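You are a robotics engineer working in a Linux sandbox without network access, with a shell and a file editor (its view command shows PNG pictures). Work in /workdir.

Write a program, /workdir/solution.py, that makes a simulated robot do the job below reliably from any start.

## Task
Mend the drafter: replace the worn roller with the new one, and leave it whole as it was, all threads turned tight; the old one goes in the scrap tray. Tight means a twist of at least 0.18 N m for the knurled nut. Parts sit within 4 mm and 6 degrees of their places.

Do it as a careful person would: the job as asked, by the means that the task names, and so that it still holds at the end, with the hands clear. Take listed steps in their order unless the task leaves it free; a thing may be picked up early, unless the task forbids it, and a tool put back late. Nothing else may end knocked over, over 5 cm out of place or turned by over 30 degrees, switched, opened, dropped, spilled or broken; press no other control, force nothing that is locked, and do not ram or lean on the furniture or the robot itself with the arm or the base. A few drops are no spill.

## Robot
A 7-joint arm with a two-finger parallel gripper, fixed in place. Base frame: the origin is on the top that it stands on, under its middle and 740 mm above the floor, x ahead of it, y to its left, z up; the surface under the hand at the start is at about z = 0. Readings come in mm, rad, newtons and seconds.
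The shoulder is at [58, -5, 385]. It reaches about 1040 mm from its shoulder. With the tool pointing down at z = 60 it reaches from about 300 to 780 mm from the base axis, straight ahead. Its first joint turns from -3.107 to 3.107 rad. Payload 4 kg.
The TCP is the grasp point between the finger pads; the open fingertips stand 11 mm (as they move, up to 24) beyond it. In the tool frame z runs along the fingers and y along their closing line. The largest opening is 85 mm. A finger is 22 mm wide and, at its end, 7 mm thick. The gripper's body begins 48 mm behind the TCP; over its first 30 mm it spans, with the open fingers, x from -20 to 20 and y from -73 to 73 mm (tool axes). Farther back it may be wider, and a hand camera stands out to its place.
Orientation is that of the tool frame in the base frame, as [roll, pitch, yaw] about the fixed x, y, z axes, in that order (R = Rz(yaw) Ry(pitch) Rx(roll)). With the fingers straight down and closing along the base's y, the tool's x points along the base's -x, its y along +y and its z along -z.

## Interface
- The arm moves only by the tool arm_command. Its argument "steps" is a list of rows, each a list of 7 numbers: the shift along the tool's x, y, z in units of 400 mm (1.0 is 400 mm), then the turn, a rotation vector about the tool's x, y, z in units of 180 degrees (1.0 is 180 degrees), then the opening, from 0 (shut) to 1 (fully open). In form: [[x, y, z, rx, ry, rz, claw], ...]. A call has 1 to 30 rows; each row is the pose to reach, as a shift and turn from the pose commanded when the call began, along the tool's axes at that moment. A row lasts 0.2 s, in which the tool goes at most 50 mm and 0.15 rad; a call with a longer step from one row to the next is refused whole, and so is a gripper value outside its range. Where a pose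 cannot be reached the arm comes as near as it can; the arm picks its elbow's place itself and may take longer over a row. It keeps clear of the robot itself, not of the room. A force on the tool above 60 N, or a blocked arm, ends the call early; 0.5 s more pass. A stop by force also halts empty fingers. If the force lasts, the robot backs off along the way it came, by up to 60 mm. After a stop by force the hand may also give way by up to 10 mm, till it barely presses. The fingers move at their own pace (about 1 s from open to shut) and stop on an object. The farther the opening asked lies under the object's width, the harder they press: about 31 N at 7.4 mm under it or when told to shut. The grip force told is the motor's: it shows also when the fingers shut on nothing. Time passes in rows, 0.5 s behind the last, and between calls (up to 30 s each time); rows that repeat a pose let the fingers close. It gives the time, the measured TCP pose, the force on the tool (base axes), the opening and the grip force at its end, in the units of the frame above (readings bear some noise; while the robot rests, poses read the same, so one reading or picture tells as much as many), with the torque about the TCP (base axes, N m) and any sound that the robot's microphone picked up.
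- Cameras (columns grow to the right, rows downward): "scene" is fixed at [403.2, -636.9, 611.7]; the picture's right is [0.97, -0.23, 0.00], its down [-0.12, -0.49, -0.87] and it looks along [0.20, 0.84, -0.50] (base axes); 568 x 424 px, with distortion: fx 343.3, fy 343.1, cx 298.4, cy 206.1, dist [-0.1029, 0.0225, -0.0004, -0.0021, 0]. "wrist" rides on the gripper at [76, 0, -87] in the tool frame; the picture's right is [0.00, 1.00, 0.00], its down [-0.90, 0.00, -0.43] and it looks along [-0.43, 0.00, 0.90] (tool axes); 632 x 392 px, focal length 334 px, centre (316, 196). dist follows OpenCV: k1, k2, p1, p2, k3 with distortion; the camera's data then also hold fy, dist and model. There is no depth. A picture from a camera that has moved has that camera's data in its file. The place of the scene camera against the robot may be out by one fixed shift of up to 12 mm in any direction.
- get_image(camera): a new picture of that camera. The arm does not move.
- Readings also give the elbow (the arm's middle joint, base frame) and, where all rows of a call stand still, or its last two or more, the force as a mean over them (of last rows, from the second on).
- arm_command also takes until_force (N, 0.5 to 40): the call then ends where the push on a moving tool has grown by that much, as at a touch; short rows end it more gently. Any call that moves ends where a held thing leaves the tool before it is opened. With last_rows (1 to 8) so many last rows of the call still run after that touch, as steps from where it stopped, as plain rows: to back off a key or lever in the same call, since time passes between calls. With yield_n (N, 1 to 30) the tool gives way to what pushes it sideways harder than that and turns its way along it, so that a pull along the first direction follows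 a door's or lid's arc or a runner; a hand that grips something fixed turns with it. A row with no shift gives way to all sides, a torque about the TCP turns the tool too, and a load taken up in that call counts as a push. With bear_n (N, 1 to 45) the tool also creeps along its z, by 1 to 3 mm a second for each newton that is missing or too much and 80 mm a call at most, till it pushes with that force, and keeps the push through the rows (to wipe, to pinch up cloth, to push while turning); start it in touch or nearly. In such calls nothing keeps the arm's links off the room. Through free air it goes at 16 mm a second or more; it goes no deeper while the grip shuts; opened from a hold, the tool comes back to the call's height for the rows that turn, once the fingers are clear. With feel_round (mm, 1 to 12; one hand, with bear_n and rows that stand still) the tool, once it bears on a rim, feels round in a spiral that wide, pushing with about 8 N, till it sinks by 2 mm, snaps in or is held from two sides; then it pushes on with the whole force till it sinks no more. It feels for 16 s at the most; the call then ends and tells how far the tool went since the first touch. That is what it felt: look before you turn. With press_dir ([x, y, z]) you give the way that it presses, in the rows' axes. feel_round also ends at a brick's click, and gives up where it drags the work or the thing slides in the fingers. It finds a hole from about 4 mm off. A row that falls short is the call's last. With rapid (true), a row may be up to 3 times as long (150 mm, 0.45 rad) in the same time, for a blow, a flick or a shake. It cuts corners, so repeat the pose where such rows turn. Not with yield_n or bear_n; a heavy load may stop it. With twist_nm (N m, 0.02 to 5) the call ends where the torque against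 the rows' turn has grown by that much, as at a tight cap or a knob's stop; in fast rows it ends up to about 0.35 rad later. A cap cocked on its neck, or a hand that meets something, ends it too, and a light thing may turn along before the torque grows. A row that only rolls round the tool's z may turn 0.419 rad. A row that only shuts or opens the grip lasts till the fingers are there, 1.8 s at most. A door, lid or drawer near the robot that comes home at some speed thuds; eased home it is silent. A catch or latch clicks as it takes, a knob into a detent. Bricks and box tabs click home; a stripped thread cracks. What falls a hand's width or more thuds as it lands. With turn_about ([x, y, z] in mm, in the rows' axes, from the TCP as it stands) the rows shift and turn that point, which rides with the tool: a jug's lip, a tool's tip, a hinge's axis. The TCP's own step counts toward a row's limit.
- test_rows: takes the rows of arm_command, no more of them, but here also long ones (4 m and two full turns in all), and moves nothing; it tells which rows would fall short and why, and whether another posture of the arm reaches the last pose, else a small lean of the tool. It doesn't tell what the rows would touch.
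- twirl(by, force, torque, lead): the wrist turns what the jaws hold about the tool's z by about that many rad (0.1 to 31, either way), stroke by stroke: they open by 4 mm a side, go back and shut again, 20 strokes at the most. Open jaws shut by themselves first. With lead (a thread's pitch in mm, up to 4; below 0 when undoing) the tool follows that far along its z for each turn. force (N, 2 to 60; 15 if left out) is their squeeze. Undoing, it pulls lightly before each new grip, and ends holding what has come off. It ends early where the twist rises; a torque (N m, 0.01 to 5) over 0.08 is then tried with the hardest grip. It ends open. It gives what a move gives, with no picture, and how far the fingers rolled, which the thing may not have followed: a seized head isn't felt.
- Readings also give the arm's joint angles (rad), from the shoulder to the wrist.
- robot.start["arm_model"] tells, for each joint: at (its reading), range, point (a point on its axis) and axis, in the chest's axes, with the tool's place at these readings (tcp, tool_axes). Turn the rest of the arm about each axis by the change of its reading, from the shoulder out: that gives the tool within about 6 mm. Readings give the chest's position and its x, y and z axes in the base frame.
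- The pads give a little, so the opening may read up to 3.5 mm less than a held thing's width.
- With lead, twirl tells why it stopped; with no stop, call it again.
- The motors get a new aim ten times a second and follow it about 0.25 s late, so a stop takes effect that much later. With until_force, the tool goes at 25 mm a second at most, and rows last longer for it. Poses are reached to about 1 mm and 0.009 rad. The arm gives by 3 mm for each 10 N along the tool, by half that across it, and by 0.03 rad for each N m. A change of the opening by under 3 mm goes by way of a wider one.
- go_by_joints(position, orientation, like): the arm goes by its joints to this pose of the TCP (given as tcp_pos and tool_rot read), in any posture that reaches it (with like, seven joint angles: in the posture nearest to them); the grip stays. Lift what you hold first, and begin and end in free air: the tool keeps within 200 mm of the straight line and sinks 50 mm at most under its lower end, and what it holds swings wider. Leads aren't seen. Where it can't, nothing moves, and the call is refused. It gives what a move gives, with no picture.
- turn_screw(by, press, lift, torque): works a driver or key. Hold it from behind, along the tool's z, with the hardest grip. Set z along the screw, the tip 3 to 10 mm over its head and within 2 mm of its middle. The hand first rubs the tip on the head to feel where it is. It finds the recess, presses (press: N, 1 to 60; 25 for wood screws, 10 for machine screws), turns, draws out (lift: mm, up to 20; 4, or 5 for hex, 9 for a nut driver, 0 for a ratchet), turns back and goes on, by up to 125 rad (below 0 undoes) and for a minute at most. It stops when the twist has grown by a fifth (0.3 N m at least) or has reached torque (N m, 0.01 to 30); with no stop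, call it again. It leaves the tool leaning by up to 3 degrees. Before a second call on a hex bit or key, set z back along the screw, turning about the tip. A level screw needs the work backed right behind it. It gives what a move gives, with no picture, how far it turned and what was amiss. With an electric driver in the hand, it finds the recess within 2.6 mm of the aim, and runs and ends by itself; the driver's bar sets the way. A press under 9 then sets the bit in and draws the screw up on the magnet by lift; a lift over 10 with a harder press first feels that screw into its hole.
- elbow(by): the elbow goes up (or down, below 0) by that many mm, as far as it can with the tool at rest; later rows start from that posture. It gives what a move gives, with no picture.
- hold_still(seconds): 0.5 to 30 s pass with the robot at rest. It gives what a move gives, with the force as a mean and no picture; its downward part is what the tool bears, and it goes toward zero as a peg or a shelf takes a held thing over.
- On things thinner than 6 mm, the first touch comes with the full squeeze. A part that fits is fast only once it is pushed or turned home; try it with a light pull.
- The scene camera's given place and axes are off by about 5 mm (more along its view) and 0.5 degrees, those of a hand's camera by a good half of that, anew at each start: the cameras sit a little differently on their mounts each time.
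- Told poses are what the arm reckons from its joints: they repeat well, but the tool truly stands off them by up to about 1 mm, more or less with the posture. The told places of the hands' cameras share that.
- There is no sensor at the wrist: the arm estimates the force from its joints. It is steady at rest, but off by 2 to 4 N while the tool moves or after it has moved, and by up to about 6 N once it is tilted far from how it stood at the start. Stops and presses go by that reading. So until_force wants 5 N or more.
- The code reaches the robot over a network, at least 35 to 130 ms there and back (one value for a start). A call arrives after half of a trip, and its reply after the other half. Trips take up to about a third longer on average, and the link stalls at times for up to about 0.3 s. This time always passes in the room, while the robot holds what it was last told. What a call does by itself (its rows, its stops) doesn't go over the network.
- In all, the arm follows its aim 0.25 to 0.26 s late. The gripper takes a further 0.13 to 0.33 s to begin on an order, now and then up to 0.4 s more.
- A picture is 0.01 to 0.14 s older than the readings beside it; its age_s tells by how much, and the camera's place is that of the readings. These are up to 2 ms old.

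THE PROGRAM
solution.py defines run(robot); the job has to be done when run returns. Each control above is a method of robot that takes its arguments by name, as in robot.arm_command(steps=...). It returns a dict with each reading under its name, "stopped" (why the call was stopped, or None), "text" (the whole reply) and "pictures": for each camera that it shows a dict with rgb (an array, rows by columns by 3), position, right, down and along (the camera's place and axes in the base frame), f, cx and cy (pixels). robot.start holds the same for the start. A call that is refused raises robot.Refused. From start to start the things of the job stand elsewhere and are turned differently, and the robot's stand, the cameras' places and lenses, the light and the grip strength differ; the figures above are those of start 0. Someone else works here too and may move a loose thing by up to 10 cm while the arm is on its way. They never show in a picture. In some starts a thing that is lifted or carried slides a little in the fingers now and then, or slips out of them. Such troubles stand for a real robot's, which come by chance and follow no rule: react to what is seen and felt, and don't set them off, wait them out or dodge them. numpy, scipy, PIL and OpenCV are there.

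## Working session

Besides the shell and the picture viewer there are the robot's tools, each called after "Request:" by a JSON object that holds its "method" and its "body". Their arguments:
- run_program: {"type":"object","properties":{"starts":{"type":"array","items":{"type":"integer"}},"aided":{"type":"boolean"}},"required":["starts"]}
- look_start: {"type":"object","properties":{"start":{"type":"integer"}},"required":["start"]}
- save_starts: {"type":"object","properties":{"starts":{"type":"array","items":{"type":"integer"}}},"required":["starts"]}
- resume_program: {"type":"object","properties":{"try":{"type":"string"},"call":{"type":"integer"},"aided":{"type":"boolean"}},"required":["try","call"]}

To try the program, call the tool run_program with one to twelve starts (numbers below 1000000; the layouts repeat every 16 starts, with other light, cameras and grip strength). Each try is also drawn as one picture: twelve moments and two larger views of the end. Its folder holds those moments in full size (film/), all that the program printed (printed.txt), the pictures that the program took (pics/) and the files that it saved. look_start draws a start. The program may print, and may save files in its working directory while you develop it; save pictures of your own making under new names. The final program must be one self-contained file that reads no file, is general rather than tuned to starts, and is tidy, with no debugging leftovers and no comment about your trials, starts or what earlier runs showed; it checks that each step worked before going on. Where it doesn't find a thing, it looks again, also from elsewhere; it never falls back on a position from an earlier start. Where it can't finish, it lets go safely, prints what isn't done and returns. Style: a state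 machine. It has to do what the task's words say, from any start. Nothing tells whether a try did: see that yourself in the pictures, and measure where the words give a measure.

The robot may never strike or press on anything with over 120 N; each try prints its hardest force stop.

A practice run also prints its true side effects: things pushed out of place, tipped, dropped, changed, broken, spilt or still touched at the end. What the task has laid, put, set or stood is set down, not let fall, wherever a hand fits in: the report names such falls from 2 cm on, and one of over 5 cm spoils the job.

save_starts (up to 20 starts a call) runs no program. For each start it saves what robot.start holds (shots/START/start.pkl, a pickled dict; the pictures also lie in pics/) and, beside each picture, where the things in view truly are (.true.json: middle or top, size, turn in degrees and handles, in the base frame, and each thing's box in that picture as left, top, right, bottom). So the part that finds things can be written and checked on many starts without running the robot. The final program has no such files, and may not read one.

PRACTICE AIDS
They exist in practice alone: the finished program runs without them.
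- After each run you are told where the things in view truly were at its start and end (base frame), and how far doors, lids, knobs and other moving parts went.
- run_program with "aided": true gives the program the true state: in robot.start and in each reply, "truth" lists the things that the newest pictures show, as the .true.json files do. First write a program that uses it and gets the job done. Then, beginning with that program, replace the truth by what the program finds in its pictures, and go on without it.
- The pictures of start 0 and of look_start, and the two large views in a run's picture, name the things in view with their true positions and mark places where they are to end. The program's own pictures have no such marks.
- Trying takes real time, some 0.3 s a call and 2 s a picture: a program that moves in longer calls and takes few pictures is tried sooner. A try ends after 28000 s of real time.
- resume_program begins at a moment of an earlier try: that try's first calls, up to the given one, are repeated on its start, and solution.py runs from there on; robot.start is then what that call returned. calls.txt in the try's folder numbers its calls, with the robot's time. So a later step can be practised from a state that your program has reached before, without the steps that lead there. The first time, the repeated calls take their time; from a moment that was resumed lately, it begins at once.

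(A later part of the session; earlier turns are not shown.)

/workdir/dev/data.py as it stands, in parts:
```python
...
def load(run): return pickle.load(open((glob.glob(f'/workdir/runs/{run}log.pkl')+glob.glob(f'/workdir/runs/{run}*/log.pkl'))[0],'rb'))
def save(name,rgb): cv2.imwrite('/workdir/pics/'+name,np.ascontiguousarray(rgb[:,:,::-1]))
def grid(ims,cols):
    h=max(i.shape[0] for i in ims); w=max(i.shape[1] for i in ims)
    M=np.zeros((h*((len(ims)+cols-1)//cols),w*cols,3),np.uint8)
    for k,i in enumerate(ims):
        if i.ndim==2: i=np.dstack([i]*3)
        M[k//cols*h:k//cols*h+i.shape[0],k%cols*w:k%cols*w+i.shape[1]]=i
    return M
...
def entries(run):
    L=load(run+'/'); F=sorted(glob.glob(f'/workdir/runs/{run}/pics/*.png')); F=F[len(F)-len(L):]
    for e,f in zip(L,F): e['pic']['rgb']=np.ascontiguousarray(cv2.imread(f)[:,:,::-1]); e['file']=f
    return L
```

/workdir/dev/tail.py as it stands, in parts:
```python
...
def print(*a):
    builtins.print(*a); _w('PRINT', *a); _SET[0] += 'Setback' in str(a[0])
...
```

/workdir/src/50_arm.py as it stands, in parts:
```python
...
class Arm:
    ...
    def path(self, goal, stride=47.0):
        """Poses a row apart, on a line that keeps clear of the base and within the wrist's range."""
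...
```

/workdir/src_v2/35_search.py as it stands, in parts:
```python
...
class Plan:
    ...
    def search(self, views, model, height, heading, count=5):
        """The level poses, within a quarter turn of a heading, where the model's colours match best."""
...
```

```bash
cd /workdir && ls runs | tail -30; cat dev/ctx.py; cat dev/data.py; cat dev/ed.py; for s in 28 60 62 63 58; do echo "== $s"; cat runs/018_start$s/printed.txt | head -20; done
```

```text
016_start0
016_start1
016_start13
016_start2
016_start28
016_start5
017_start1
017_start10
017_start11
017_start12
017_start13
017_start2
017_start3
017_start4
017_start6
017_start7
017_start8
017_start9
018_start13
018_start28
018_start56
018_start57
018_start58
018_start59
018_start60
018_start61
018_start62
018_start63
018_start68
018_start8
import sys,re
run,pat=sys.argv[1],sys.argv[2]; b=int(sys.argv[3]) if len(sys.argv)>3 else 8; a=int(sys.argv[4]) if len(sys.argv)>4 else 0; nth=int(sys.argv[5]) if len(sys.argv)>5 else 0
L=open(f'/workdir/runs/{run}/dbg.txt').read().split('\n'); I=[i for i,l in enumerate(L) if re.search(pat,l)]
i=I[nth]; print('##',run)
for l in L[max(0,i-b):i+a+1]:
    l=l.replace('arm_c ','').replace(', ',',').replace('the force on the tool changed by as','force').replace('np.float64','')
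    print(re.sub(r' +',' ',l)[:165])
import pickle,glob,numpy as np,cv2
def load(run): return pickle.load(open((glob.glob(f'/workdir/runs/{run}log.pkl')+glob.glob(f'/workdir/runs/{run}*/log.pkl'))[0],'rb'))
def save(name,rgb): cv2.imwrite('/workdir/pics/'+name,np.ascontiguousarray(rgb[:,:,::-1]))
def grid(ims,cols):
    h=max(i.shape[0] for i in ims); w=max(i.shape[1] for i in ims)
    M=np.zeros((h*((len(ims)+cols-1)//cols),w*cols,3),np.uint8)
    for k,i in enumerate(ims):
        if i.ndim==2: i=np.dstack([i]*3)
        M[k//cols*h:k//cols*h+i.shape[0],k%cols*w:k%cols*w+i.shape[1]]=i
    return M
import json
def shot(i):
    s=pickle.load(open(f'/workdir/shots/{i}/start.pkl','rb')); T={}
    for c in ['scene','wrist']:
        for t in json.load(open(f'/workdir/shots/{i}/pics/000_{c}.true.json'))['things']:
            T[(t['name'],tuple(t.get('centre',t.get('top'))))]=t
    return s,list(T.values())
def thing(T,name,loose=False):
    for t in T:
        if t['name']==name and (not loose or t['centre'][2]<50): return t
def entries(run):
    L=load(run+'/'); F=sorted(glob.glob(f'/workdir/runs/{run}/pics/*.png')); F=F[len(F)-len(L):]
    for e,f in zip(L,F): e['pic']['rgb']=np.ascontiguousarray(cv2.imread(f)[:,:,::-1]); e['file']=f
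    return L
def sub(f,*pairs):
    f='/workdir/src/'+f if not f.startswith('/') else f
    s=open(f).read()
    for a,b in zip(pairs[::2],pairs[1::2]):
        assert s.count(a)>=1,(f,a)
        s=s.replace(a,b)
    open(f,'w').write(s)
def between(f,a,b,new):
    f='/workdir/src/'+f; s=open(f).read(); i=s.index(a); j=s.index(b,i) if b else len(s); open(f,'w').write(s[:i]+new+s[j:])
== 28
Setback (fit the new roller): something is in the way of the fingers at the new roller
Setback (fit the new roller): something is in the way of the fingers at the new roller
Setback (fit the new roller): something is in the way of the fingers at the new roller
Setback (fit the new roller): something is in the way of the fingers at the new roller
Setback (fit the new roller): something is in the way of the fingers at the new roller
Setback (fit the new roller): something is in the way of the fingers at the new roller
Setback (fit the new roller): something is in the way of the fingers at the new roller
Setback (fit the new roller): something is in the way of the fingers at the new roller
Setback (fit the new roller): something is in the way of the fingers at the new roller
Not done: could not fit the new roller, nor do the steps after it.
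The roller is in its place on the stand.
The worn roller is in the tray.
The roller is in its place on the stand.
The weighting arm is lying ready on the bench.
The near nut is lying ready on the bench.
The far nut is lying ready on the bench.
The new roller is lying ready on the bench.
== 60
Setback (scrap the worn roller): the worn roller is not where it should be
The worn roller is in the tray.
Setback (fit the new roller): something is in the way of the fingers at the new roller
Setback (fit the new roller): something is in the way of the fingers at the new roller
Setback (fit the new roller): something is in the way of the fingers at the new roller
Setback (fit the new roller): something is in the way of the fingers at the new roller
Setback (fit the new roller): something is in the way of the fingers at the new roller
The near nut bore a twist of 0.37 N m.
The far nut bore a twist of 0.38 N m.
Setback (inspect the work): the worn roller is not where it should be
The worn roller is in the tray.
Setback (inspect the work): the worn roller is not where it should be
The worn roller is in the tray.
Setback (inspect the work): the worn roller is not where it should be
The worn roller is in the tray.
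Setback (inspect the work): the worn roller is not where it should be
DEV ABORT
== 62
Setback (fit the new roller): something is in the way of the fingers at the new roller
The near nut bore a twist of 0.36 N m.
The far nut bore a twist of 0.41 N m.
Done: the new roller is in, both nuts are tight and the worn roller is in the tray.
== 63
Setback (scrap the worn roller): the worn roller is not where it should be
The worn roller is in the tray.
Setback (fit the new roller): something is in the way of the fingers at the new roller
The near nut bore a twist of 0.37 N m.
The far nut bore a twist of 0.35 N m.
Done: the new roller is in, both nuts are tight and the worn roller is in the tray.
== 58
Setback (fit the new roller): something is in the way of the fingers at the new roller
The near nut bore a twist of 0.29 N m.
The far nut bore a twist of 0.45 N m.
Setback (inspect the work): a move ended early: out of reach
Setback (inspect the work): a move ended early: out of reach
Setback (inspect the work): a move ended early: out of reach
Setback (inspect the work): a move ended early: out of reach
Setback (inspect the work): a move ended early: out of reach
Setback (inspect the work): a move ended early: out of reach
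Setback (inspect the work): a move ended early: out of reach
Setback (inspect the work): a move ended early: out of reach
Setback (inspect the work): a move ended early: out of reach
DEV ABORT
```

```bash
cd /workdir && awk '/===== SEAT new roller/{f=1} f' runs/018_start28/dbg.txt | grep -v '^ *agree' | cut -c1-170 | head -90
```

```text
===== SEAT new roller call 208
    grasp (307.6 54.5 36.6 | 6.9 0.7 -171.5) rel (-0.0 0.0 15.0 | 0.0 -0.0 0.0) hits 0
209 arm_c t407 n12  [306.1, 58.1, 160.6] roll -0.08 tilt 0.126 F [0.1, -0.2, -0.2] M -0.09 w 28.5 0.1   
210 pic wrist 
    fit 1 v ['teal'] q0.91 (308.9 48.8 19.3 | 0.0 1.0 8.5) d (0.2 -4.0 -2.4 | -0.0 1.7 -0.0) 
    sight new roller (308.9 48.8 19.3 | 0.0 1.0 8.5) lift 0.0
211 arm_c t408 n3  [308.7, 54.5, 69.8] roll -0.07 tilt 0.118 F [-0.1, -0.5, 0.1] M 0.07 w 28.5 0.1   
212 pic wrist 
    fit 1 v ['teal'] q0.88 (309.6 49.3 21.8 | 0.0 -0.3 8.6) d (0.7 0.3 2.5 | -0.0 -1.2 0.0) 
    sight new roller (309.6 49.3 21.8 | 0.0 -0.3 8.6) lift 0.0
213 arm_c t410 n3 uf [309.2, 55.0, 66.1] roll -0.07 tilt 0.121 F [0.4, 0.7, 0.3] M 0.03 w 28.5 0.0   
214 arm_c t411 n13 uf [308.9, 54.5, 58.7] roll -0.07 tilt 0.119 F [1.0, 1.6, 1.6] M -0.03 w 28.5 0.2  stopped in row 6: the force on the tool changed by as much a 
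215 arm_c t412 n10 uf [308.8, 54.8, 58.7] roll -0.07 tilt 0.119 F [0.5, 0.7, -0.1] M -0.07 w 28.5 0.3  stopped in row 3: the force on the tool changed by as much a 
PRINT Setback (fit the new roller): something is in the way of the fingers at the new roller
216 arm_c t414 n3  [308.8, 54.6, 58.7] roll -0.07 tilt 0.119 F [0.1, 0.5, -0.3] M -0.07 w 28.5 0.2   
217 arm_c t415 n4  [308.0, 53.8, 160.3] roll -0.06 tilt 0.119 F [0.1, 0.7, -0.9] M -0.1 w 28.5 0.1   
===== SEAT new roller call 217
    grasp (274.1 43.9 36.4 | -0.0 -8.3 -171.4) rel (35.8 0.0 14.8 | 0.0 -8.6 0.0) hits 0
218 arm_c t416 n3  [280.6, 45.1, 159.8] roll -0.06 tilt 0.143 F [1.5, 0.3, -0.4] M -0.11 w 41.1 0.1   
219 pic wrist 
    fit 1 v ['teal'] q0.90 (309.1 49.9 20.9 | 0.0 0.0 8.5) d (-0.4 0.7 -0.9 | -0.0 0.3 -0.0) 
    sight new roller (309.1 49.9 20.9 | 0.0 0.0 8.5) lift 0.0
220 arm_c t418 n3  [278.7, 45.6, 71.2] roll -0.05 tilt 0.150 F [0.9, 1.0, -1.4] M 0.03 w 41.1 0.0   
221 pic wrist 
    fit 1 v ['teal'] q0.89 (310.1 49.3 21.8 | 0.0 -0.2 8.5) d (0.9 -0.7 0.9 | -0.0 -0.3 0.0) 
    sight new roller (310.1 49.3 21.8 | 0.0 -0.2 8.5) lift 0.0
222 arm_c t419 n4 uf [279.3, 44.4, 66.2] roll -0.05 tilt 0.152 F [0.6, 0.6, 0.1] M 0.04 w 41.1 0.0   
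223 arm_c t421 n14 uf [277.6, 44.6, 56.2] roll -0.06 tilt 0.143 F [1.2, 0.2, 2.4] M -0.04 w 41.1 0.1  stopped in row 7: the force on the tool changed by as much a 
224 arm_c t422 n9 uf [277.7, 44.5, 56.1] roll -0.05 tilt 0.145 F [0.2, 0.6, 1.0] M -0.06 w 41.1 0.5  stopped in row 3: the force on the tool changed by as much a 
PRINT Setback (fit the new roller): something is in the way of the fingers at the new roller
225 arm_c t424 n3  [277.7, 44.5, 56.2] roll -0.05 tilt 0.145 F [0.4, 0.2, 1.2] M -0.08 w 41.1 0.1   
226 arm_c t425 n4  [276.8, 44.6, 159.8] roll -0.05 tilt 0.145 F [1.0, 0.3, -2.0] M -0.2 w 41.1 0.0   
===== SEAT new roller call 226
    grasp (310.1 49.3 36.8 | -0.0 0.2 -171.5) rel (-0.0 0.0 15.0 | 0.0 -0.0 0.0) hits 0
227 arm_c t426 n3  [310.7, 49.5, 159.9] roll -0.04 tilt 0.005 F [0.3, 0.3, -0.6] M -0.05 w 28.5 0.1   
228 pic wrist 
    fit 1 v ['teal'] q0.86 (309.0 49.4 20.7 | 0.0 -0.2 8.6) d (-1.1 0.2 -1.1 | 0.0 0.0 0.1) 
    sight new roller (309.0 49.4 20.7 | 0.0 -0.2 8.6) lift 0.0
229 arm_c t428 n3  [308.7, 48.6, 71.8] roll -0.04 tilt 0.004 F [1.0, 0.0, -0.4] M -0.03 w 28.5 0.1   
230 pic wrist 
    fit 1 v ['teal'] q0.88 (309.8 49.5 21.9 | 0.0 -0.2 8.5) d (0.8 0.1 1.2 | -0.0 0.0 -0.1) 
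    sight new roller (309.8 49.5 21.9 | 0.0 -0.2 8.5) lift 0.0
231 arm_c t429 n4 uf [309.3, 49.6, 66.5] roll -0.05 tilt 0.007 F [1.4, 0.1, -0.7] M 0.11 w 28.5 0.1   
232 arm_c t431 n13 uf [309.5, 49.6, 56.4] roll -0.05 tilt 0.007 F [0.6, 0.5, 0.8] M 0.13 w 28.5 0.0  stopped in row 7: the force on the tool changed by as much a 
233 arm_c t432 n9 uf [309.4, 49.6, 56.5] roll -0.05 tilt 0.007 F [1.2, 0.1, 0.6] M 0.17 w 28.5 0.3  stopped in row 3: the force on the tool changed by as much a 
PRINT Setback (fit the new roller): something is in the way of the fingers at the new roller
234 arm_c t433 n3  [309.4, 49.6, 56.5] roll -0.05 tilt 0.007 F [0.9, -0.1, 0.2] M 0.18 w 28.5 0.1   
235 arm_c t435 n4  [310.1, 49.7, 159.9] roll -0.05 tilt 0.002 F [-0.7, 0.2, -0.3] M -0.09 w 28.5 0.1   
===== SEAT new roller call 235
    grasp (274.4 44.2 36.6 | -0.0 -8.4 -171.5) rel (35.8 0.0 14.8 | 0.0 -8.6 0.0) hits 0
236 arm_c t436 n3  [280.4, 45.5, 160.3] roll -0.05 tilt 0.145 F [1.0, 0.4, -0.7] M -0.07 w 41.1 0.1   
237 pic wrist 
    fit 1 v ['teal'] q0.92 (309.5 49.0 21.4 | 0.0 -0.2 8.6) d (-0.3 -0.4 -0.5 | -0.0 -0.0 0.1) 
    sight new roller (309.5 49.0 21.4 | 0.0 -0.2 8.6) lift 0.0
238 arm_c t437 n3  [279.0, 43.9, 71.9] roll -0.05 tilt 0.148 F [0.8, 0.9, -0.1] M 0.05 w 41.1 0.0   
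239 pic wrist 
    fit 1 v ['teal'] q0.89 (310.0 49.3 22.2 | 0.0 -0.3 8.5) d (0.5 0.2 0.8 | 0.0 -0.1 -0.1) 
    sight new roller (310.0 49.3 22.2 | 0.0 -0.3 8.5) lift 0.0
240 arm_c t439 n4 uf [279.0, 44.7, 66.0] roll -0.05 tilt 0.147 F [-0.7, 1.2, -0.1] M 0.13 w 41.1 0.1   
241 arm_c t441 n13 uf [276.9, 44.6, 56.2] roll -0.05 tilt 0.140 F [-0.3, 1.1, 1.5] M -0.08 w 41.1 0.5  stopped in row 7: the force on the tool changed by as much a 
242 arm_c t442 n9 uf [277.0, 45.0, 56.2] roll -0.06 tilt 0.140 F [0.7, 1.6, 0.7] M -0.12 w 41.1 0.3  stopped in row 3: the force on the tool changed by as much a 
PRINT Setback (fit the new roller): something is in the way of the fingers at the new roller
243 arm_c t443 n3  [277.0, 45.0, 56.2] roll -0.06 tilt 0.140 F [1.1, 1.5, 0.8] M -0.14 w 41.1 0.4   
244 arm_c t444 n4  [277.3, 44.2, 159.9] roll -0.05 tilt 0.147 F [-0.2, 0.3, -0.3] M -0.13 w 41.1 0.1   
===== SEAT new roller call 244
    grasp (309.9 49.3 37.2 | -0.0 0.3 -171.5) rel (-0.0 0.0 15.0 | 0.0 -0.0 0.0) hits 0
245 arm_c t446 n3  [310.9, 50.0, 160.0] roll -0.05 tilt 0.008 F [0.1, 0.5, -0.3] M -0.13 w 28.5 0.0   
246 pic wrist 
    fit 1 v ['teal'] q0.86 (308.5 49.4 20.0 | 0.0 0.2 8.6) d (-1.5 0.3 -2.2 | 0.0 0.5 0.0) 
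    sight new roller (308.5 49.4 20.0 | 0.0 0.2 8.6) lift 0.0
247 arm_c t447 n3  [307.8, 48.0, 70.8] roll -0.04 tilt 0.003 F [0.3, -0.9, -1.1] M -0.01 w 28.5 0.1   
248 pic wrist 
    fit 1 v ['teal'] q0.87 (309.9 49.3 22.0 | 0.0 -0.3 8.5) d (1.4 -0.3 2.0 | 0.0 -0.6 -0.0) 
    sight new roller (309.9 49.3 22.0 | 0.0 -0.3 8.5) lift 0.0
249 arm_c t448 n3 uf [309.8, 49.7, 67.5] roll -0.05 tilt 0.007 F [-0.1, 0.1, -0.7] M -0.06 w 28.5 0.0   
250 arm_c t450 n14 uf [310.3, 49.6, 56.4] roll -0.05 tilt 0.008 F [1.0, -1.0, 0.6] M -0.07 w 28.5 0.1  stopped in row 7: the force on the tool changed by as much a 
251 arm_c t452 n9 uf [310.2, 49.6, 56.4] roll -0.05 tilt 0.008 F [1.7, -1.1, 1.2] M -0.06 w 28.5 0.0  stopped in row 3: the force on the tool changed by as much a 
PRINT Setback (fit the new roller): something is in the way of the fingers at the new roller
252 arm_c t453 n3  [310.2, 49.6, 56.4] roll -0.05 tilt 0.007 F [1.5, 0.0, 0.8] M -0.05 w 28.5 0.3   
253 arm_c t454 n4  [310.1, 50.1, 159.9] roll -0.05 tilt 0.005 F [0.5, 0.6, 0.1] M -0.09 w 28.5 0.1   
===== SEAT new roller call 253
    grasp (271.2 50.5 35.1 | 27.5 0.3 -171.5) rel (38.0 0.0 15.0 | 0.0 -0.0 0.0) hits 0
254 arm_c t456 n5  [268.8, 68.5, 159.9] roll -0.17 tilt 0.482 F [0.0, 2.0, 0.2] M -0.06 w 41.1 0.1   
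255 pic wrist 
    fit 1 v ['teal'] q0.93 (310.4 48.1 21.4 | 0.0 -0.0 8.6) d (0.3 -1.3 -0.6 | 0.0 0.3 0.0) 
    sight new roller (310.4 48.1 21.4 | 0.0 -0.0 8.6) lift 0.0
256 arm_c t457 n3  [268.4, 65.9, 66.5] roll -0.15 tilt 0.479 F [-0.3, 0.4, -0.1] M 0.02 w 41.1 0.1   
257 pic wrist 
    fit 1 v ['teal'] q0.76 (310.5 48.9 22.8 | 0.0 -0.9 8.9) d (0.2 0.8 1.4 | -0.0 -0.9 0.3) 
    sight new roller (310.5 48.9 22.8 | 0.0 -0.9 8.9) lift 0.0
```

```bash
cd /workdir && cat > /tmp/a.py <<'E'
import sys; sys.path.insert(0,'dev')
from data import *
import re
ims=[]
for run in ['018_start28','018_start60','018_start62','018_start63','018_start58']:
    L=entries(run)
    d=open(f'runs/{run}/dbg.txt').read()
    n=int(re.search(r'===== SEAT new roller call (\d+)',d).group(1))
    E=[e for e in L if e['n']>n][:2]
    ims+= [e['pic']['rgb'] for e in E]
    for t in E[0]['truth']:
        if 'roller' in t['name'] or 'spare' in t['name'] or 'board' in t['name']: print(run,{k:v for k,v in t.items() if k!='box'})
    for t in L[0]['truth']:
        if 'new' in t['name'] or 'spare' in t['name'] or 'board' in t['name']: print('  start',{k:v for k,v in t.items() if k!='box'})
save('cr.png',grid(ims,2)[::1])
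E
python3 /tmp/a.py
```

```text
018_start28 {'name': 'roller', 'centre': [500.0, 114.0, 62.0], 'size': [28.0, 144.0, 28.0], 'yaw': -4.0, 'tilt': 0, 'foot_top_z': [48.0, 76.0]}
018_start28 {'name': 'roller', 'centre': [310.0, 49.0, 23.0], 'size': [28.0, 144.0, 28.0], 'yaw': 99.0, 'tilt': 0, 'foot_top_z': [9.0, 37.0]}
018_start28 {'name': 'roller', 'centre': [599.0, 107.0, 62.0], 'size': [28.0, 144.0, 28.0], 'yaw': -4.0, 'tilt': 0, 'foot_top_z': [48.0, 76.0]}
018_start28 {'name': 'worn roller', 'centre': [807.0, 122.0, 18.0], 'size': [28.0, 144.0, 28.0], 'yaw': -3.0, 'tilt': 36, 'foot_top_z': [-1.0, 37.0]}
018_start28 {'name': 'spare roller board', 'centre': [307.0, 133.0, 17.0], 'size': [100.0, 190.0, 33.0], 'yaw': -16.0, 'tilt': 0, 'foot_top_z': [0.0, 33.0]}
  start {'name': 'spare roller board', 'centre': [307.0, 133.0, 17.0], 'size': [100.0, 190.0, 33.0], 'yaw': -16.0, 'tilt': 0, 'foot_top_z': [0.0, 33.0]}
018_start60 {'name': 'roller', 'centre': [500.0, 114.0, 62.0], 'size': [28.0, 144.0, 28.0], 'yaw': -4.0, 'tilt': 0, 'foot_top_z': [48.0, 76.0]}
018_start60 {'name': 'roller', 'centre': [310.0, 49.0, 23.0], 'size': [28.0, 144.0, 28.0], 'yaw': 99.0, 'tilt': 0, 'foot_top_z': [9.0, 37.0]}
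018_start60 {'name': 'roller', 'centre': [599.0, 107.0, 62.0], 'size': [28.0, 144.0, 28.0], 'yaw': -4.0, 'tilt': 0, 'foot_top_z': [48.0, 76.0]}
018_start60 {'name': 'worn roller', 'centre': [805.0, 123.0, 18.0], 'size': [28.0, 144.0, 28.0], 'yaw': -2.0, 'tilt': 18, 'foot_top_z': [0.0, 35.0]}
018_start60 {'name': 'spare roller board', 'centre': [307.0, 132.0, 17.0], 'size': [100.0, 190.0, 33.0], 'yaw': -16.0, 'tilt': 0, 'foot_top_z': [0.0, 33.0]}
018_start62 {'name': 'roller', 'centre': [462.0, 3.0, 62.0], 'size': [28.0, 144.0, 28.0], 'yaw': 38.0, 'tilt': 0, 'foot_top_z': [48.0, 76.0]}
018_start62 {'name': 'roller', 'centre': [311.0, 68.0, 14.0], 'size': [28.0, 144.0, 28.0], 'yaw': -168.0, 'tilt': 0, 'foot_top_z': [0.0, 28.0]}
018_start62 {'name': 'roller', 'centre': [540.0, 65.0, 62.0], 'size': [28.0, 144.0, 28.0], 'yaw': 38.0, 'tilt': 0, 'foot_top_z': [48.0, 76.0]}
018_start62 {'name': 'worn roller', 'centre': [738.0, 129.0, 18.0], 'size': [28.0, 144.0, 28.0], 'yaw': 172.0, 'tilt': 0, 'foot_top_z': [4.0, 32.0]}
018_start62 {'name': 'spare roller board', 'centre': [243.0, 81.0, 17.0], 'size': [100.0, 190.0, 33.0], 'yaw': 12.0, 'tilt': 0, 'foot_top_z': [0.0, 33.0]}
018_start63 {'name': 'roller', 'centre': [551.0, 146.0, 62.0], 'size': [28.0, 144.0, 28.0], 'yaw': -19.0, 'tilt': 0, 'foot_top_z': [49.0, 76.0]}
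018_start63 {'name': 'roller', 'centre': [327.0, 230.0, 20.0], 'size': [28.0, 144.0, 28.0], 'yaw': 82.0, 'tilt': 7, 'foot_top_z': [-2.0, 42.0]}
018_start63 {'name': 'roller', 'centre': [645.0, 113.0, 62.0], 'size': [28.0, 144.0, 28.0], 'yaw': -19.0, 'tilt': 0, 'foot_top_z': [49.0, 76.0]}
018_start63 {'name': 'worn roller', 'centre': [821.0, 141.0, 18.0], 'size': [28.0, 144.0, 28.0], 'yaw': 9.0, 'tilt': 31, 'foot_top_z': [-1.0, 37.0]}
018_start63 {'name': 'spare roller board', 'centre': [325.0, 145.0, 17.0], 'size': [100.0, 190.0, 33.0], 'yaw': -24.0, 'tilt': 0, 'foot_top_z': [0.0, 33.0]}
  start {'name': 'spare roller board', 'centre': [325.0, 145.0, 17.0], 'size': [100.0, 190.0, 33.0], 'yaw': -24.0, 'tilt': 0, 'foot_top_z': [0.0, 33.0]}
018_start58 {'name': 'roller', 'centre': [58.0, -521.0, 62.0], 'size': [28.0, 144.0, 28.0], 'yaw': -72.0, 'tilt': 0, 'foot_top_z': [48.0, 76.0]}
018_start58 {'name': 'roller', 'centre': [123.0, -271.0, 23.0], 'size': [28.0, 144.0, 28.0], 'yaw': -179.0, 'tilt': 0, 'foot_top_z': [9.0, 37.0]}
018_start58 {'name': 'roller', 'centre': [90.0, -616.0, 62.0], 'size': [28.0, 144.0, 28.0], 'yaw': -72.0, 'tilt': 0, 'foot_top_z': [48.0, 76.0]}
018_start58 {'name': 'worn roller', 'centre': [166.0, -806.0, 18.0], 'size': [28.0, 144.0, 28.0], 'yaw': -61.0, 'tilt': 18, 'foot_top_z': [0.0, 35.0]}
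018_start58 {'name': 'spare roller board', 'centre': [165.0, -292.0, 17.0], 'size': [100.0, 190.0, 33.0], 'yaw': -87.0, 'tilt': 0, 'foot_top_z': [0.0, 33.0]}
```

View /workdir/pics/cr.png

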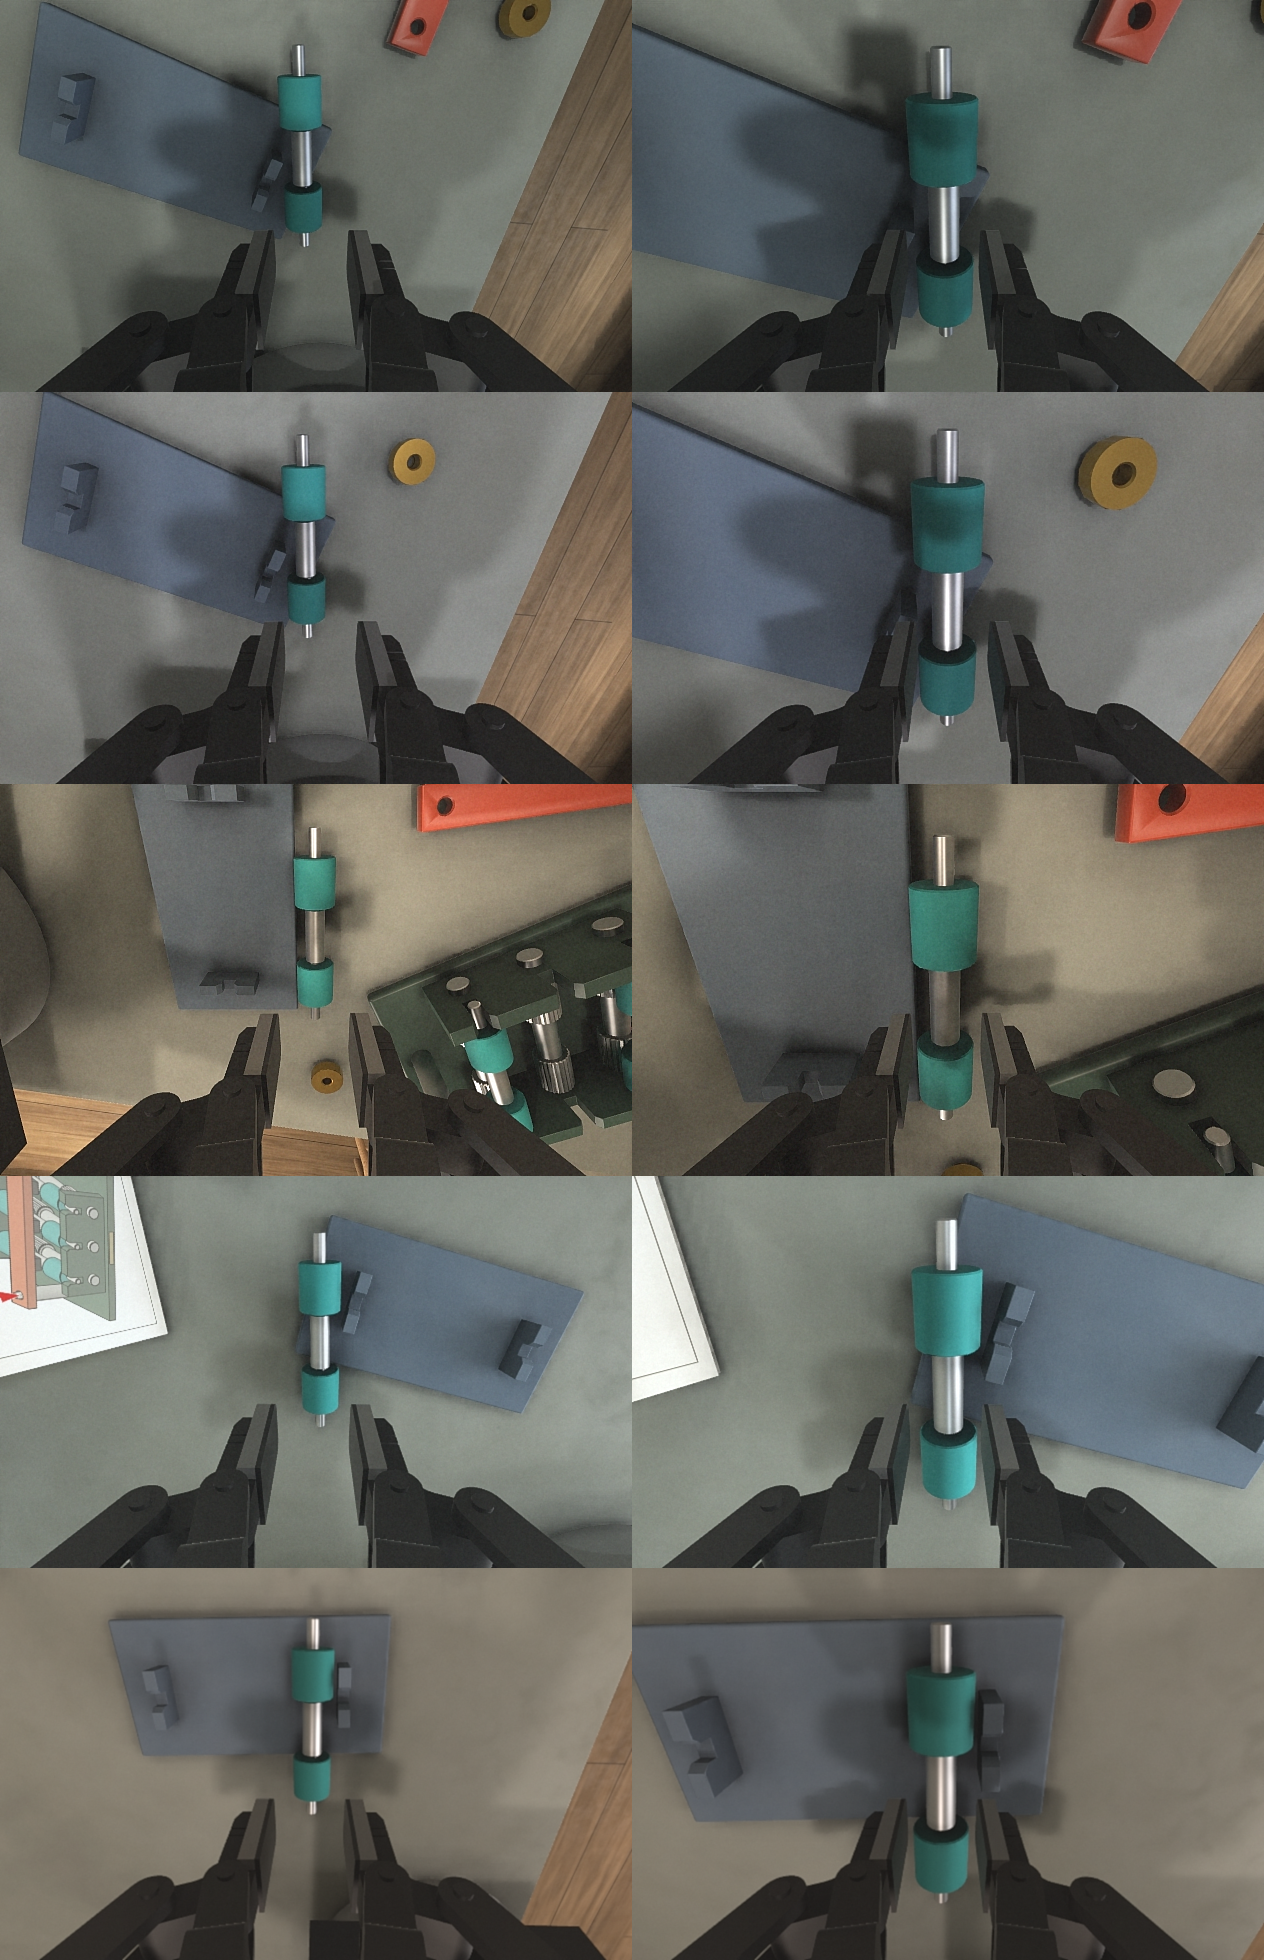

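```bash
cd /workdir && awk '/===== SEAT new roller call 253/{f=1} f' runs/018_start28/dbg.txt | grep -v '^ *agree' | grep -v '^ *fit' | sed 's/the force on the tool changed by as much a/F/' | cut -c1-150 | head -70; cat > /tmp/a.py <<'E'
import sys; sys.path.insert(0,'dev')
from data import *
L=load('018_start28/')
for e in L:
    for t in e['truth'] or []:
        if 'board' in t['name']: print(e['n'],t['centre'],t['yaw'],end='; ')
E
python3 /tmp/a.py
```

```text
===== SEAT new roller call 253
    grasp (271.2 50.5 35.1 | 27.5 0.3 -171.5) rel (38.0 0.0 15.0 | 0.0 -0.0 0.0) hits 0
254 arm_c t456 n5  [268.8, 68.5, 159.9] roll -0.17 tilt 0.482 F [0.0, 2.0, 0.2] M -0.06 w 41.1 0.1   
255 pic wrist 
    sight new roller (310.4 48.1 21.4 | 0.0 -0.0 8.6) lift 0.0
256 arm_c t457 n3  [268.4, 65.9, 66.5] roll -0.15 tilt 0.479 F [-0.3, 0.4, -0.1] M 0.02 w 41.1 0.1   
257 pic wrist 
    sight new roller (310.5 48.9 22.8 | 0.0 -0.9 8.9) lift 0.0
258 arm_c t459 n4 uf [269.2, 65.3, 64.1] roll -0.15 tilt 0.473 F [-2.2, 4.1, 4.7] M 0.05 w 41.4 1.3   
259 arm_c t462 n15 uf [271.0, 54.2, 47.7] roll -0.10 tilt 0.487 F [0.4, 1.6, 2.2] M -0.03 w 44.4 0.0  stopped in row 10: the force on the tool changed
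260 arm_c t463 n7 uf [270.6, 54.2, 47.6] roll -0.10 tilt 0.486 F [0.8, 0.4, 1.7] M -0.07 w 44.0 0.0  stopped in row 3: F 
PRINT Setback (fit the new roller): something is in the way of the fingers at the new roller
261 arm_c t464 n3  [270.6, 54.2, 47.6] roll -0.10 tilt 0.486 F [1.0, 1.0, 2.1] M -0.08 w 44.4 0.0   
262 arm_c t465 n4  [270.5, 53.7, 159.0] roll -0.09 tilt 0.480 F [0.5, 1.4, -0.3] M -0.21 w 41.1 0.1   
===== SEAT new roller call 262
    grasp (310.0 50.6 37.7 | 6.9 0.9 -171.1) rel (-0.0 0.0 15.0 | 0.0 -0.0 0.0) hits 0
263 arm_c t467 n4  [308.6, 55.9, 159.9] roll -0.07 tilt 0.125 F [0.5, 1.1, -0.3] M -0.09 w 27.4 0.1   
264 pic wrist 
    sight new roller (311.8 30.9 19.8 | 0.0 0.3 10.2) lift 0.0
265 arm_c t468 n3  [311.5, 36.9, 70.7] roll 0.03 tilt 0.117 F [0.1, 0.9, 0.4] M -0.05 w 27.4 0.0   
266 pic wrist 
    sight new roller (312.8 31.5 21.8 | 0.0 -0.3 10.3) lift 0.0
267 arm_c t470 n3 uf [310.7, 36.8, 66.4] roll 0.03 tilt 0.119 F [1.6, 1.1, -0.2] M -0.11 w 27.4 0.1   
268 arm_c t471 n13 uf [312.0, 36.1, 58.6] roll 0.04 tilt 0.119 F [0.5, 0.6, 0.2] M -0.03 w 27.4 0.4  stopped in row 5: F 
269 arm_c t472 n10 uf [311.8, 36.3, 58.6] roll 0.04 tilt 0.119 F [-0.4, 1.1, 0.9] M -0.01 w 27.4 0.3  stopped in row 3: F 
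PRINT Setback (fit the new roller): something is in the way of the fingers at the new roller
270 arm_c t474 n3  [311.8, 36.3, 58.6] roll 0.04 tilt 0.119 F [-0.4, 1.0, 0.3] M 0.0 w 27.4 0.6   
271 arm_c t475 n4  [311.9, 36.7, 160.4] roll 0.04 tilt 0.119 F [0.5, 1.2, 0.0] M -0.08 w 27.4 0.0   
===== SEAT new roller call 271
    grasp (277.0 28.5 36.0 | 13.9 -8.0 -171.7) rel (35.8 0.0 14.8 | 0.0 -8.6 0.0) hits 0
272 arm_c t476 n3  [280.9, 38.2, 159.9] roll -0.02 tilt 0.287 F [-0.4, 0.0, -1.2] M -0.03 w 41.1 0.0   
273 pic wrist 
    sight new roller (313.0 30.5 21.0 | 0.0 0.2 10.3) lift 0.0
274 arm_c t478 n3  [280.7, 37.9, 70.3] roll -0.03 tilt 0.280 F [0.4, -0.1, -0.3] M -0.01 w 41.1 0.0   
275 pic wrist 
    sight new roller (313.2 31.1 22.0 | 0.0 -0.4 10.4) lift 0.0
276 arm_c t479 n4 uf [280.0, 35.8, 64.6] roll -0.02 tilt 0.280 F [0.4, 1.4, -0.6] M -0.02 w 41.1 0.2   
277 arm_c t480 n13 uf [279.4, 35.3, 62.2] roll -0.02 tilt 0.277 F [0.1, 1.1, 1.5] M -0.09 w 41.1 0.0  stopped in row 4: F 
278 arm_c t482 n12 uf [280.0, 34.5, 62.1] roll -0.01 tilt 0.278 F [0.1, 0.8, 1.6] M -0.18 w 41.1 0.1  stopped in row 3: F 
279 arm_c t483 n12 uf [280.0, 35.3, 61.9] roll -0.01 tilt 0.272 F [0.2, 0.7, 0.6] M -0.27 w 41.1 0.2  stopped in row 3: F 
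280 arm_c t484 n12 uf [280.2, 35.0, 61.9] roll -0.01 tilt 0.275 F [-0.4, 0.9, 0.5] M -0.09 w 41.1 0.1  stopped in row 3: F 
PRINT Setback (fit the new roller): something is in the way of the fingers at the new roller
281 arm_c t485 n3  [280.2, 35.0, 61.9] roll -0.01 tilt 0.276 F [-0.6, 0.5, 0.5] M -0.08 w 41.1 0.1   
282 arm_c t486 n4  [279.8, 35.1, 160.0] roll -0.01 tilt 0.279 F [0.4, 0.7, -0.8] M -0.13 w 41.1 0.0   
===== SEAT new roller call 282
    grasp (274.5 31.0 35.1 | 27.5 0.4 -169.6) rel (38.0 0.0 15.0 | 0.0 -0.0 0.0) hits 0
283 arm_c t488 n3  [271.0, 49.5, 160.1] roll -0.05 tilt 0.488 F [0.6, 0.2, -1.3] M -0.18 w 41.1 0.0   
284 pic wrist 
    sight new roller (313.7 30.4 21.0 | 0.0 0.2 10.2) lift 0.0
285 arm_c t489 n3  [272.7, 46.7, 65.9] roll -0.04 tilt 0.479 F [-0.2, 0.9, 0.3] M 0.08 w 41.1 0.1   
286 pic wrist 
    sight new roller (313.5 31.0 22.4 | -0.0 -0.8 10.6) lift 0.0
287 arm_c t491 n3 uf [272.2, 46.0, 64.7] roll -0.03 tilt 0.473 F [-0.9, 4.0, 6.8] M 0.05 w 41.4 1.0   
288 arm_c t493 n15 uf [273.1, 36.3, 48.1] roll 0.01 tilt 0.479 F [0.2, 1.1, 2.2] M -0.08 w 44.4 0.1  stopped in row 10: the force on the tool changed 
289 arm_c t494 n7 uf [272.9, 36.2, 47.8] roll 0.01 tilt 0.480 F [-0.5, 2.5, 2.3] M -0.05 w 44.8 0.4  stopped in row 3: F 
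PRINT Setback (fit the new roller): something is in the way of the fingers at the new roller
290 arm_c t496 n3  [272.9, 36.3, 47.7] roll 0.01 tilt 0.480 F [-0.5, 2.4, 2.3] M -0.03 w 44.8 0.1   
291 arm_c t497 n4  [272.8, 36.8, 159.4] roll 0.01 tilt 0.478 F [-0.6, 1.0, -1.3] M -0.06 w 41.4 0.1   
===== SEAT new roller call 291
292 arm_c t498 n5  [271.6, 37.4, 329.1] roll 0.01 tilt 0.477 F [-0.9, 1.0, -0.6] M -0.05 w 41.4 0.0   
PRINT Not done: could not fit the new roller, nor do the steps after it.
PRINT The roller is in its place on the stand.
PRINT The worn roller is in the tray.
PRINT The roller is in its place on the stand.
PRINT The weighting arm is lying ready on the bench.
PRINT The near nut is lying ready on the bench.
PRINT The far nut is lying ready on the bench.
PRINT The new roller is lying ready on the bench.
2 [307.0, 133.0, 17.0] -16.0; 5 [307.0, 133.0, 17.0] -16.0; 7 [307.0, 133.0, 17.0] -16.0; 9 [307.0, 133.0, 17.0] -16.0; 11 [307.0, 133.0, 17.0] -16.0; 13 [307.0, 133.0, 17.0] -16.0; 16 [307.0, 133.0, 17.0] -16.0; 19 [307.0, 133.0, 17.0] -16.0; 21 [307.0, 133.0, 17.0] -16.0; 87 [307.0, 133.0, 17.0] -16.0; 94 [307.0, 133.0, 17.0] -16.0; 96 [307.0, 133.0, 17.0] -16.0; 98 [307.0, 133.0, 17.0] -16.0; 174 [307.0, 133.0, 17.0] -16.0; 176 [307.0, 133.0, 17.0] -16.0; 183 [307.0, 133.0, 17.0] -16.0; 190 [307.0, 133.0, 17.0] -16.0; 192 [307.0, 133.0, 17.0] -16.0; 194 [307.0, 133.0, 17.0] -16.0; 210 [307.0, 133.0, 17.0] -16.0; 212 [307.0, 133.0, 17.0] -16.0; 219 [307.0, 133.0, 17.0] -16.0; 221 [307.0, 133.0, 17.0] -16.0; 228 [307.0, 133.0, 17.0] -16.0; 230 [307.0, 133.0, 17.0] -16.0; 237 [307.0, 133.0, 17.0] -16.0; 239 [307.0, 133.0, 17.0] -16.0; 246 [307.0, 133.0, 17.0] -16.0; 248 [307.0, 133.0, 17.0] -16.0; 255 [307.0, 133.0, 17.0] -16.0; 257 [307.0, 133.0, 17.0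] -16.0; 264 [310.0, 114.0, 17.0] -16.0; 266 [310.0, 114.0, 17.0] -16.0; 273 [310.0, 114.0, 17.0] -16.0; 275 [310.0, 114.0, 17.0] -16.0; 284 [310.0, 114.0, 17.0] -16.0; 286 [310.0, 114.0, 17.0] -16.0; 
```

```bash
cd /workdir && python3 dev/ctx.py 018_start58 'out of reach' 9 3 0; python3 dev/ctx.py 018_start57 '===== SEAT new' 0 42 0 | grep -v agree | cut -c1-140; cat dev/drops.py dev/lib.py
```

```text
## 018_start58
 matches ['0.89@171,-826','0.57@198,-811','0.56@144,-841','0.47@198,-871','0.47@117,-856']
 fit 1 v ['red'] q0.66 (173.7 -818.8 0.5 | 0.0 -0.0 -151.2) d (-6.2 -4.7 0.5 | 0.0 -0.0 0.0) 
 fit 1 v ['red'] q0.32 (191.6 -809.3 0.0 | 0.0 -0.0 -151.1) d (4.4 -4.3 0.0 | 0.0 -0.0 0.1) 
 fit 1 v ['red'] q0.25 (141.4 -837.0 -0.0 | 0.0 -0.0 -151.1) d (-0.0 -4.5 -0.0 | 0.0 -0.0 0.1) 
 fit 1 v ['red'] q0.34 (198.4 -866.1 0.1 | -0.0 -0.0 -152.6) d (-3.1 -3.9 0.1 | -0.0 -0.0 -1.4) 
 fit 1 v ['red'] q0.20 (105.9 -856.5 0.0 | 0.0 0.0 -151.2) d (9.7 -4.6 0.0 | 0.0 0.0 0.1) 
 grasp (163.7 -801.4 31.7 | -20.6 -0.0 28.9) rel (-0.0 0.0 15.0 | 0.0 -0.0 0.0) hits 0
489 t917 n20 [151.6,-679.8,290.9] roll 0.39 tilt 0.152 F [0.4,1.7,1.6] M -0.14 w 85.2 0.0 
490 t918 n1 [151.5,-679.8,291.2] roll 0.39 tilt 0.152 F [0.5,1.5,1.5] M -0.15 w 85.2 0.1 
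PRINT Setback (inspect the work): a move ended early: out of reach
491 t919 n3 [151.5,-679.8,291.2] roll 0.39 tilt 0.152 F [0.9,1.3,1.6] M -0.17 w 85.2 0.1 
===== INSPECT None call 491
492 t921 n3 [146.8,-644.7,330.5] roll 0.39 tilt 0.152 F [1.7,0.4,0.7] M -0.11 w 85.2 0.0 
## 018_start57
===== SEAT new roller call 221
 grasp (291.9 230.7 31.7 | -0.3 -7.3 -49.5) rel (-0.0 0.0 15.0 | 0.0 -0.0 0.0) hits 0
222 t414 n5 [712.2,131.1,330.4] roll 1.57 tilt 0.004 F [-2.1,-0.6,0.2] M -0.06 w 28.0 0.2 
223 t417 n11 [288.5,234.3,329.6] roll 1.48 tilt 0.122 F [-0.3,-1.4,0.1] M -0.15 w 28.0 0.1 
224 t418 n5 [288.4,234.2,160.7] roll 1.48 tilt 0.131 F [-0.1,-1.0,2.1] M -0.16 w 28.0 0.1 
225 pic wrist 
 fit 1 v ['teal'] q0.85 (293.7 228.2 20.8 | -0.3 -4.9 -49.5) d (1.7 -0.2 3.8 | -0.0 2.4 -0.0) 
 sight new roller (293.7 228.2 20.8 | -0.3 -4.9 -49.5) lift 0.0
226 t420 n3 [291.7,231.8,71.6] roll 1.49 tilt 0.086 F [-0.5,-1.1,-0.3] M -0.15 w 28.0 0.1 
227 pic wrist 
 fit 1 v ['teal'] q0.83 (294.3 227.7 19.8 | -0.3 -5.2 -49.6) d (0.7 0.2 -1.0 | 0.0 -0.3 -0.0) 
 sight new roller (294.3 227.7 19.8 | -0.3 -5.2 -49.6) lift 0.0
228 t421 n4 uf [292.2,230.8,63.7] roll 1.49 tilt 0.086 F [-1.6,-0.7,0.5] M -0.11 w 28.0 0.1 
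229 t424 n13 uf [293.3,228.7,35.4] roll 1.51 tilt 0.091 F [-1.0,-0.8,0.3] M -0.14 w 28.0 0.0 
230 t426 n3 [293.4,228.8,35.6] roll 1.50 tilt 0.091 F [-0.5,-0.7,-0.1] M -0.2 w 13.6 36.9 
231 t429 n13 uf [293.4,228.9,64.3] roll 1.50 tilt 0.091 F [-1.3,-1.6,-0.6] M -0.18 w 13.6 36.9 
232 t431 n5 [293.2,228.8,160.6] roll 1.51 tilt 0.092 F [-1.8,0.4,-0.5] M -0.09 w 13.6 36.8 
233 t433 n8 [292.7,229.9,329.8] roll 1.50 tilt 0.092 F [-2.0,0.8,-1.3] M -0.09 w 13.6 36.7 
234 t436 n13 [543.3,95.9,329.9] roll 0.70 tilt 0.008 F [-2.5,-1.2,-0.5] M -0.13 w 13.6 37.0 
235 t438 n8 [543.2,97.7,160.5] roll 0.69 tilt 0.004 F [-1.4,-0.6,-0.9] M -0.15 w 13.6 37.1 
236 pic wrist true in hand roller [-0.8 0.3 24.5] tilt 73
 fit 1 v ['teal'] q0.39 (544.1 98.2 144.8 | -0.1 0.1 -129.0) d (-0.9 0.5 -0.1 | 0.0 -0.2 -0.1) 
 grip (0.0 0.0 15.6 | 0.0 0.0 0.0)
 fit 1 v ['dark','teal'] q0.91 (543.3 96.5 -0.7 | -0.1 -0.0 -38.5) d (0.0 -0.1 0.1 | -0.0 0.0 0.1) 
237 t440 n3 [543.6,96.3,119.0] roll 0.70 tilt 0.005 F [-1.1,-0.2,0.3] M -0.08 w 13.6 36.5 
238 pic wrist true in hand roller [-0.5 -0.2 24. ] tilt 73
 fit 1 v ['teal'] q0.27 (544.4 96.9 103.3 | -0.1 -0.4 -128.4) d (-1.1 0.3 -0.1 | 0.0 -0.1 -0.0) 
 grip (0.0 0.0 15.6 | 0.0 0.0 0.0)
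 fit 1 v ['dark','teal'] q0.78 (543.7 97.0 -0.8 | -0.1 -0.0 -38.5) d (-0.0 0.6 -0.1 | -0.0 0.0 0.0) 
239 t441 n2 [543.6,97.9,111.2] roll 0.70 tilt 0.005 F [-1.2,-0.4,-0.3] M -0.04 w 13.6 36.4 
240 t442 n2 [544.2,96.8,107.6] roll 0.70 tilt 0.003 F [-2.0,0.4,-0.5] M 0.01 w 13.6 37.1 
241 t444 n18 uf [544.0,96.8,88.3] roll 0.70 tilt 0.008 F [-0.9,-0.9,1.0] M -0.01 w 13.6 36.2 stopped in row 11: force much 
242 t446 n10 uf [543.9,95.8,86.5] roll 0.70 tilt 0.005 F [-0.8,-0.7,0.0] M -0.11 w 13.6 36.7 stopped in row 5: force much a 
243 t447 n9 uf [544.3,97.3,86.3] roll 0.70 tilt 0.003 F [-1.2,-0.9,1.1] M -0.16 w 13.2 36.7 stopped in row 3: force much a 
244 t449 n9 uf [544.1,97.2,86.3] roll 0.70 tilt 0.003 F [-1.2,-1.2,1.2] M -0.16 w 13.2 37.5 stopped in row 3: force much a 
 lower gap 9.143989067561257 off (-0.3 0.2 9.1 | 0.1 0.2 0.1)
PRINT Setback (fit the new roller): it stopped 9 mm over its seat
245 t450 n3 [544.1,97.2,86.3] roll 0.70 tilt 0.003 F [-1.2,-1.4,0.7] M -0.15 w 13.2 37.0 
246 t453 n12 uf [543.6,97.0,111.0] roll 0.70 tilt 0.003 F [-1.3,-0.8,-0.6] M -0.13 w 13.2 36.8 
247 t454 n3 [544.6,97.5,160.7] roll 0.70 tilt 0.005 F [0.3,-1.3,-2.1] M -0.1 w 13.2 36.9 
===== SEAT new roller call 247
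import sys,re,ast; sys.path.insert(0,'/workdir/dev')
from lib import *
def drops(run):
    L=entries(run); txt=open(f'/workdir/runs/{run}/dbg.txt').read().split('\n'); out=[]
    for i,l in enumerate(txt):
        if l.startswith('STUDY'):
            name=' '.join(l.split()[1:-1]); n=int(l.split()[-1])
            land=next(x for x in txt[i:] if x.startswith('LANDED') or x.startswith('NOT SEEN'))
            E=[e for e in L if e['n']>n]
            wide=E[:3]; close=[]
            if land.startswith('LANDED'):
                tr=ast.literal_eval(land[land.index('{'):])
                for e in E[3:6]:
                    if abs(e['state']['grip_width']-85)<3 and e['state']['tcp_pos'][2]<300: close.append(e)
                    else: break
            else: tr=None
            out.append(dict(run=run,name=name,wide=wide,close=close,truth=tr))
    return out
def all_drops():
    import os
    if os.path.exists('/workdir/dev/drops.pkl'): return pickle.load(open('/workdir/dev/drops.pkl','rb'))
    D=sum([drops(f'017_start{s}') for s in (1,2,3,4,6,7,8,9,10,11,12,13)],[])
    pickle.dump(D,open('/workdir/dev/drops.pkl','wb')); return D
import sys,glob,time; sys.path.insert(0,'/workdir/dev')
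from data import *
for _f in sorted(glob.glob('/workdir/src/*.py')): exec(compile(open(_f).read(),_f,'exec'))
np.set_printoptions(precision=2,suppress=True,linewidth=170)
def tool(st):
    T=pose(st['tcp_pos']); T[:3,:3]=Rotation.from_euler('xyz',st['tool_rot']).as_matrix(); return T
def fingers_(w):
    tip=24.2-13.2*(w/85)**2.7; out=[]
    for s in (-1,1):
        out+=[box((-11,11),(s*w/2,s*(w/2+8)),(tip-38,tip)), np.vstack([box((-18,18),(s*(w/2),s*(w/2+18)),(tip-32,tip-45)),box((-20,20),(s*10,s*73),(-48,-60))])]
    return out
def mk(e,grey=None,mount=None):
    v=View(e['pic'],grey); T=tool(e['state'])
    if mount is not None: v.camera=v.camera@mount
    if e['pic'].get('dist') is None: v=v.without([apply(T,f) for f in fingers(e['state']['grip_width'])])
    return v
def draw(v,T,m,z=1,im=None):
    if im is None: im=cv2.resize(np.clip(v.rgb,0,255).astype(np.uint8),None,fx=z,fy=z,interpolation=cv2.INTER_CUBIC)
    for col,pts,n in outline(v,T,m):
        uv=v.project(apply(T,pts)); off,g=find_rim(v,col,uv,n,2)
        for q,o,gg in zip(uv,off,g): cv2.circle(im,tuple(np.round((q+.5)*z-.5).astype(int)),1 if z>1 else 0,(255,255,255) if gg and abs(o)<1 else (255,0,255),-1)
    return im
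def ypi(a): return (a+90)%180-90
```

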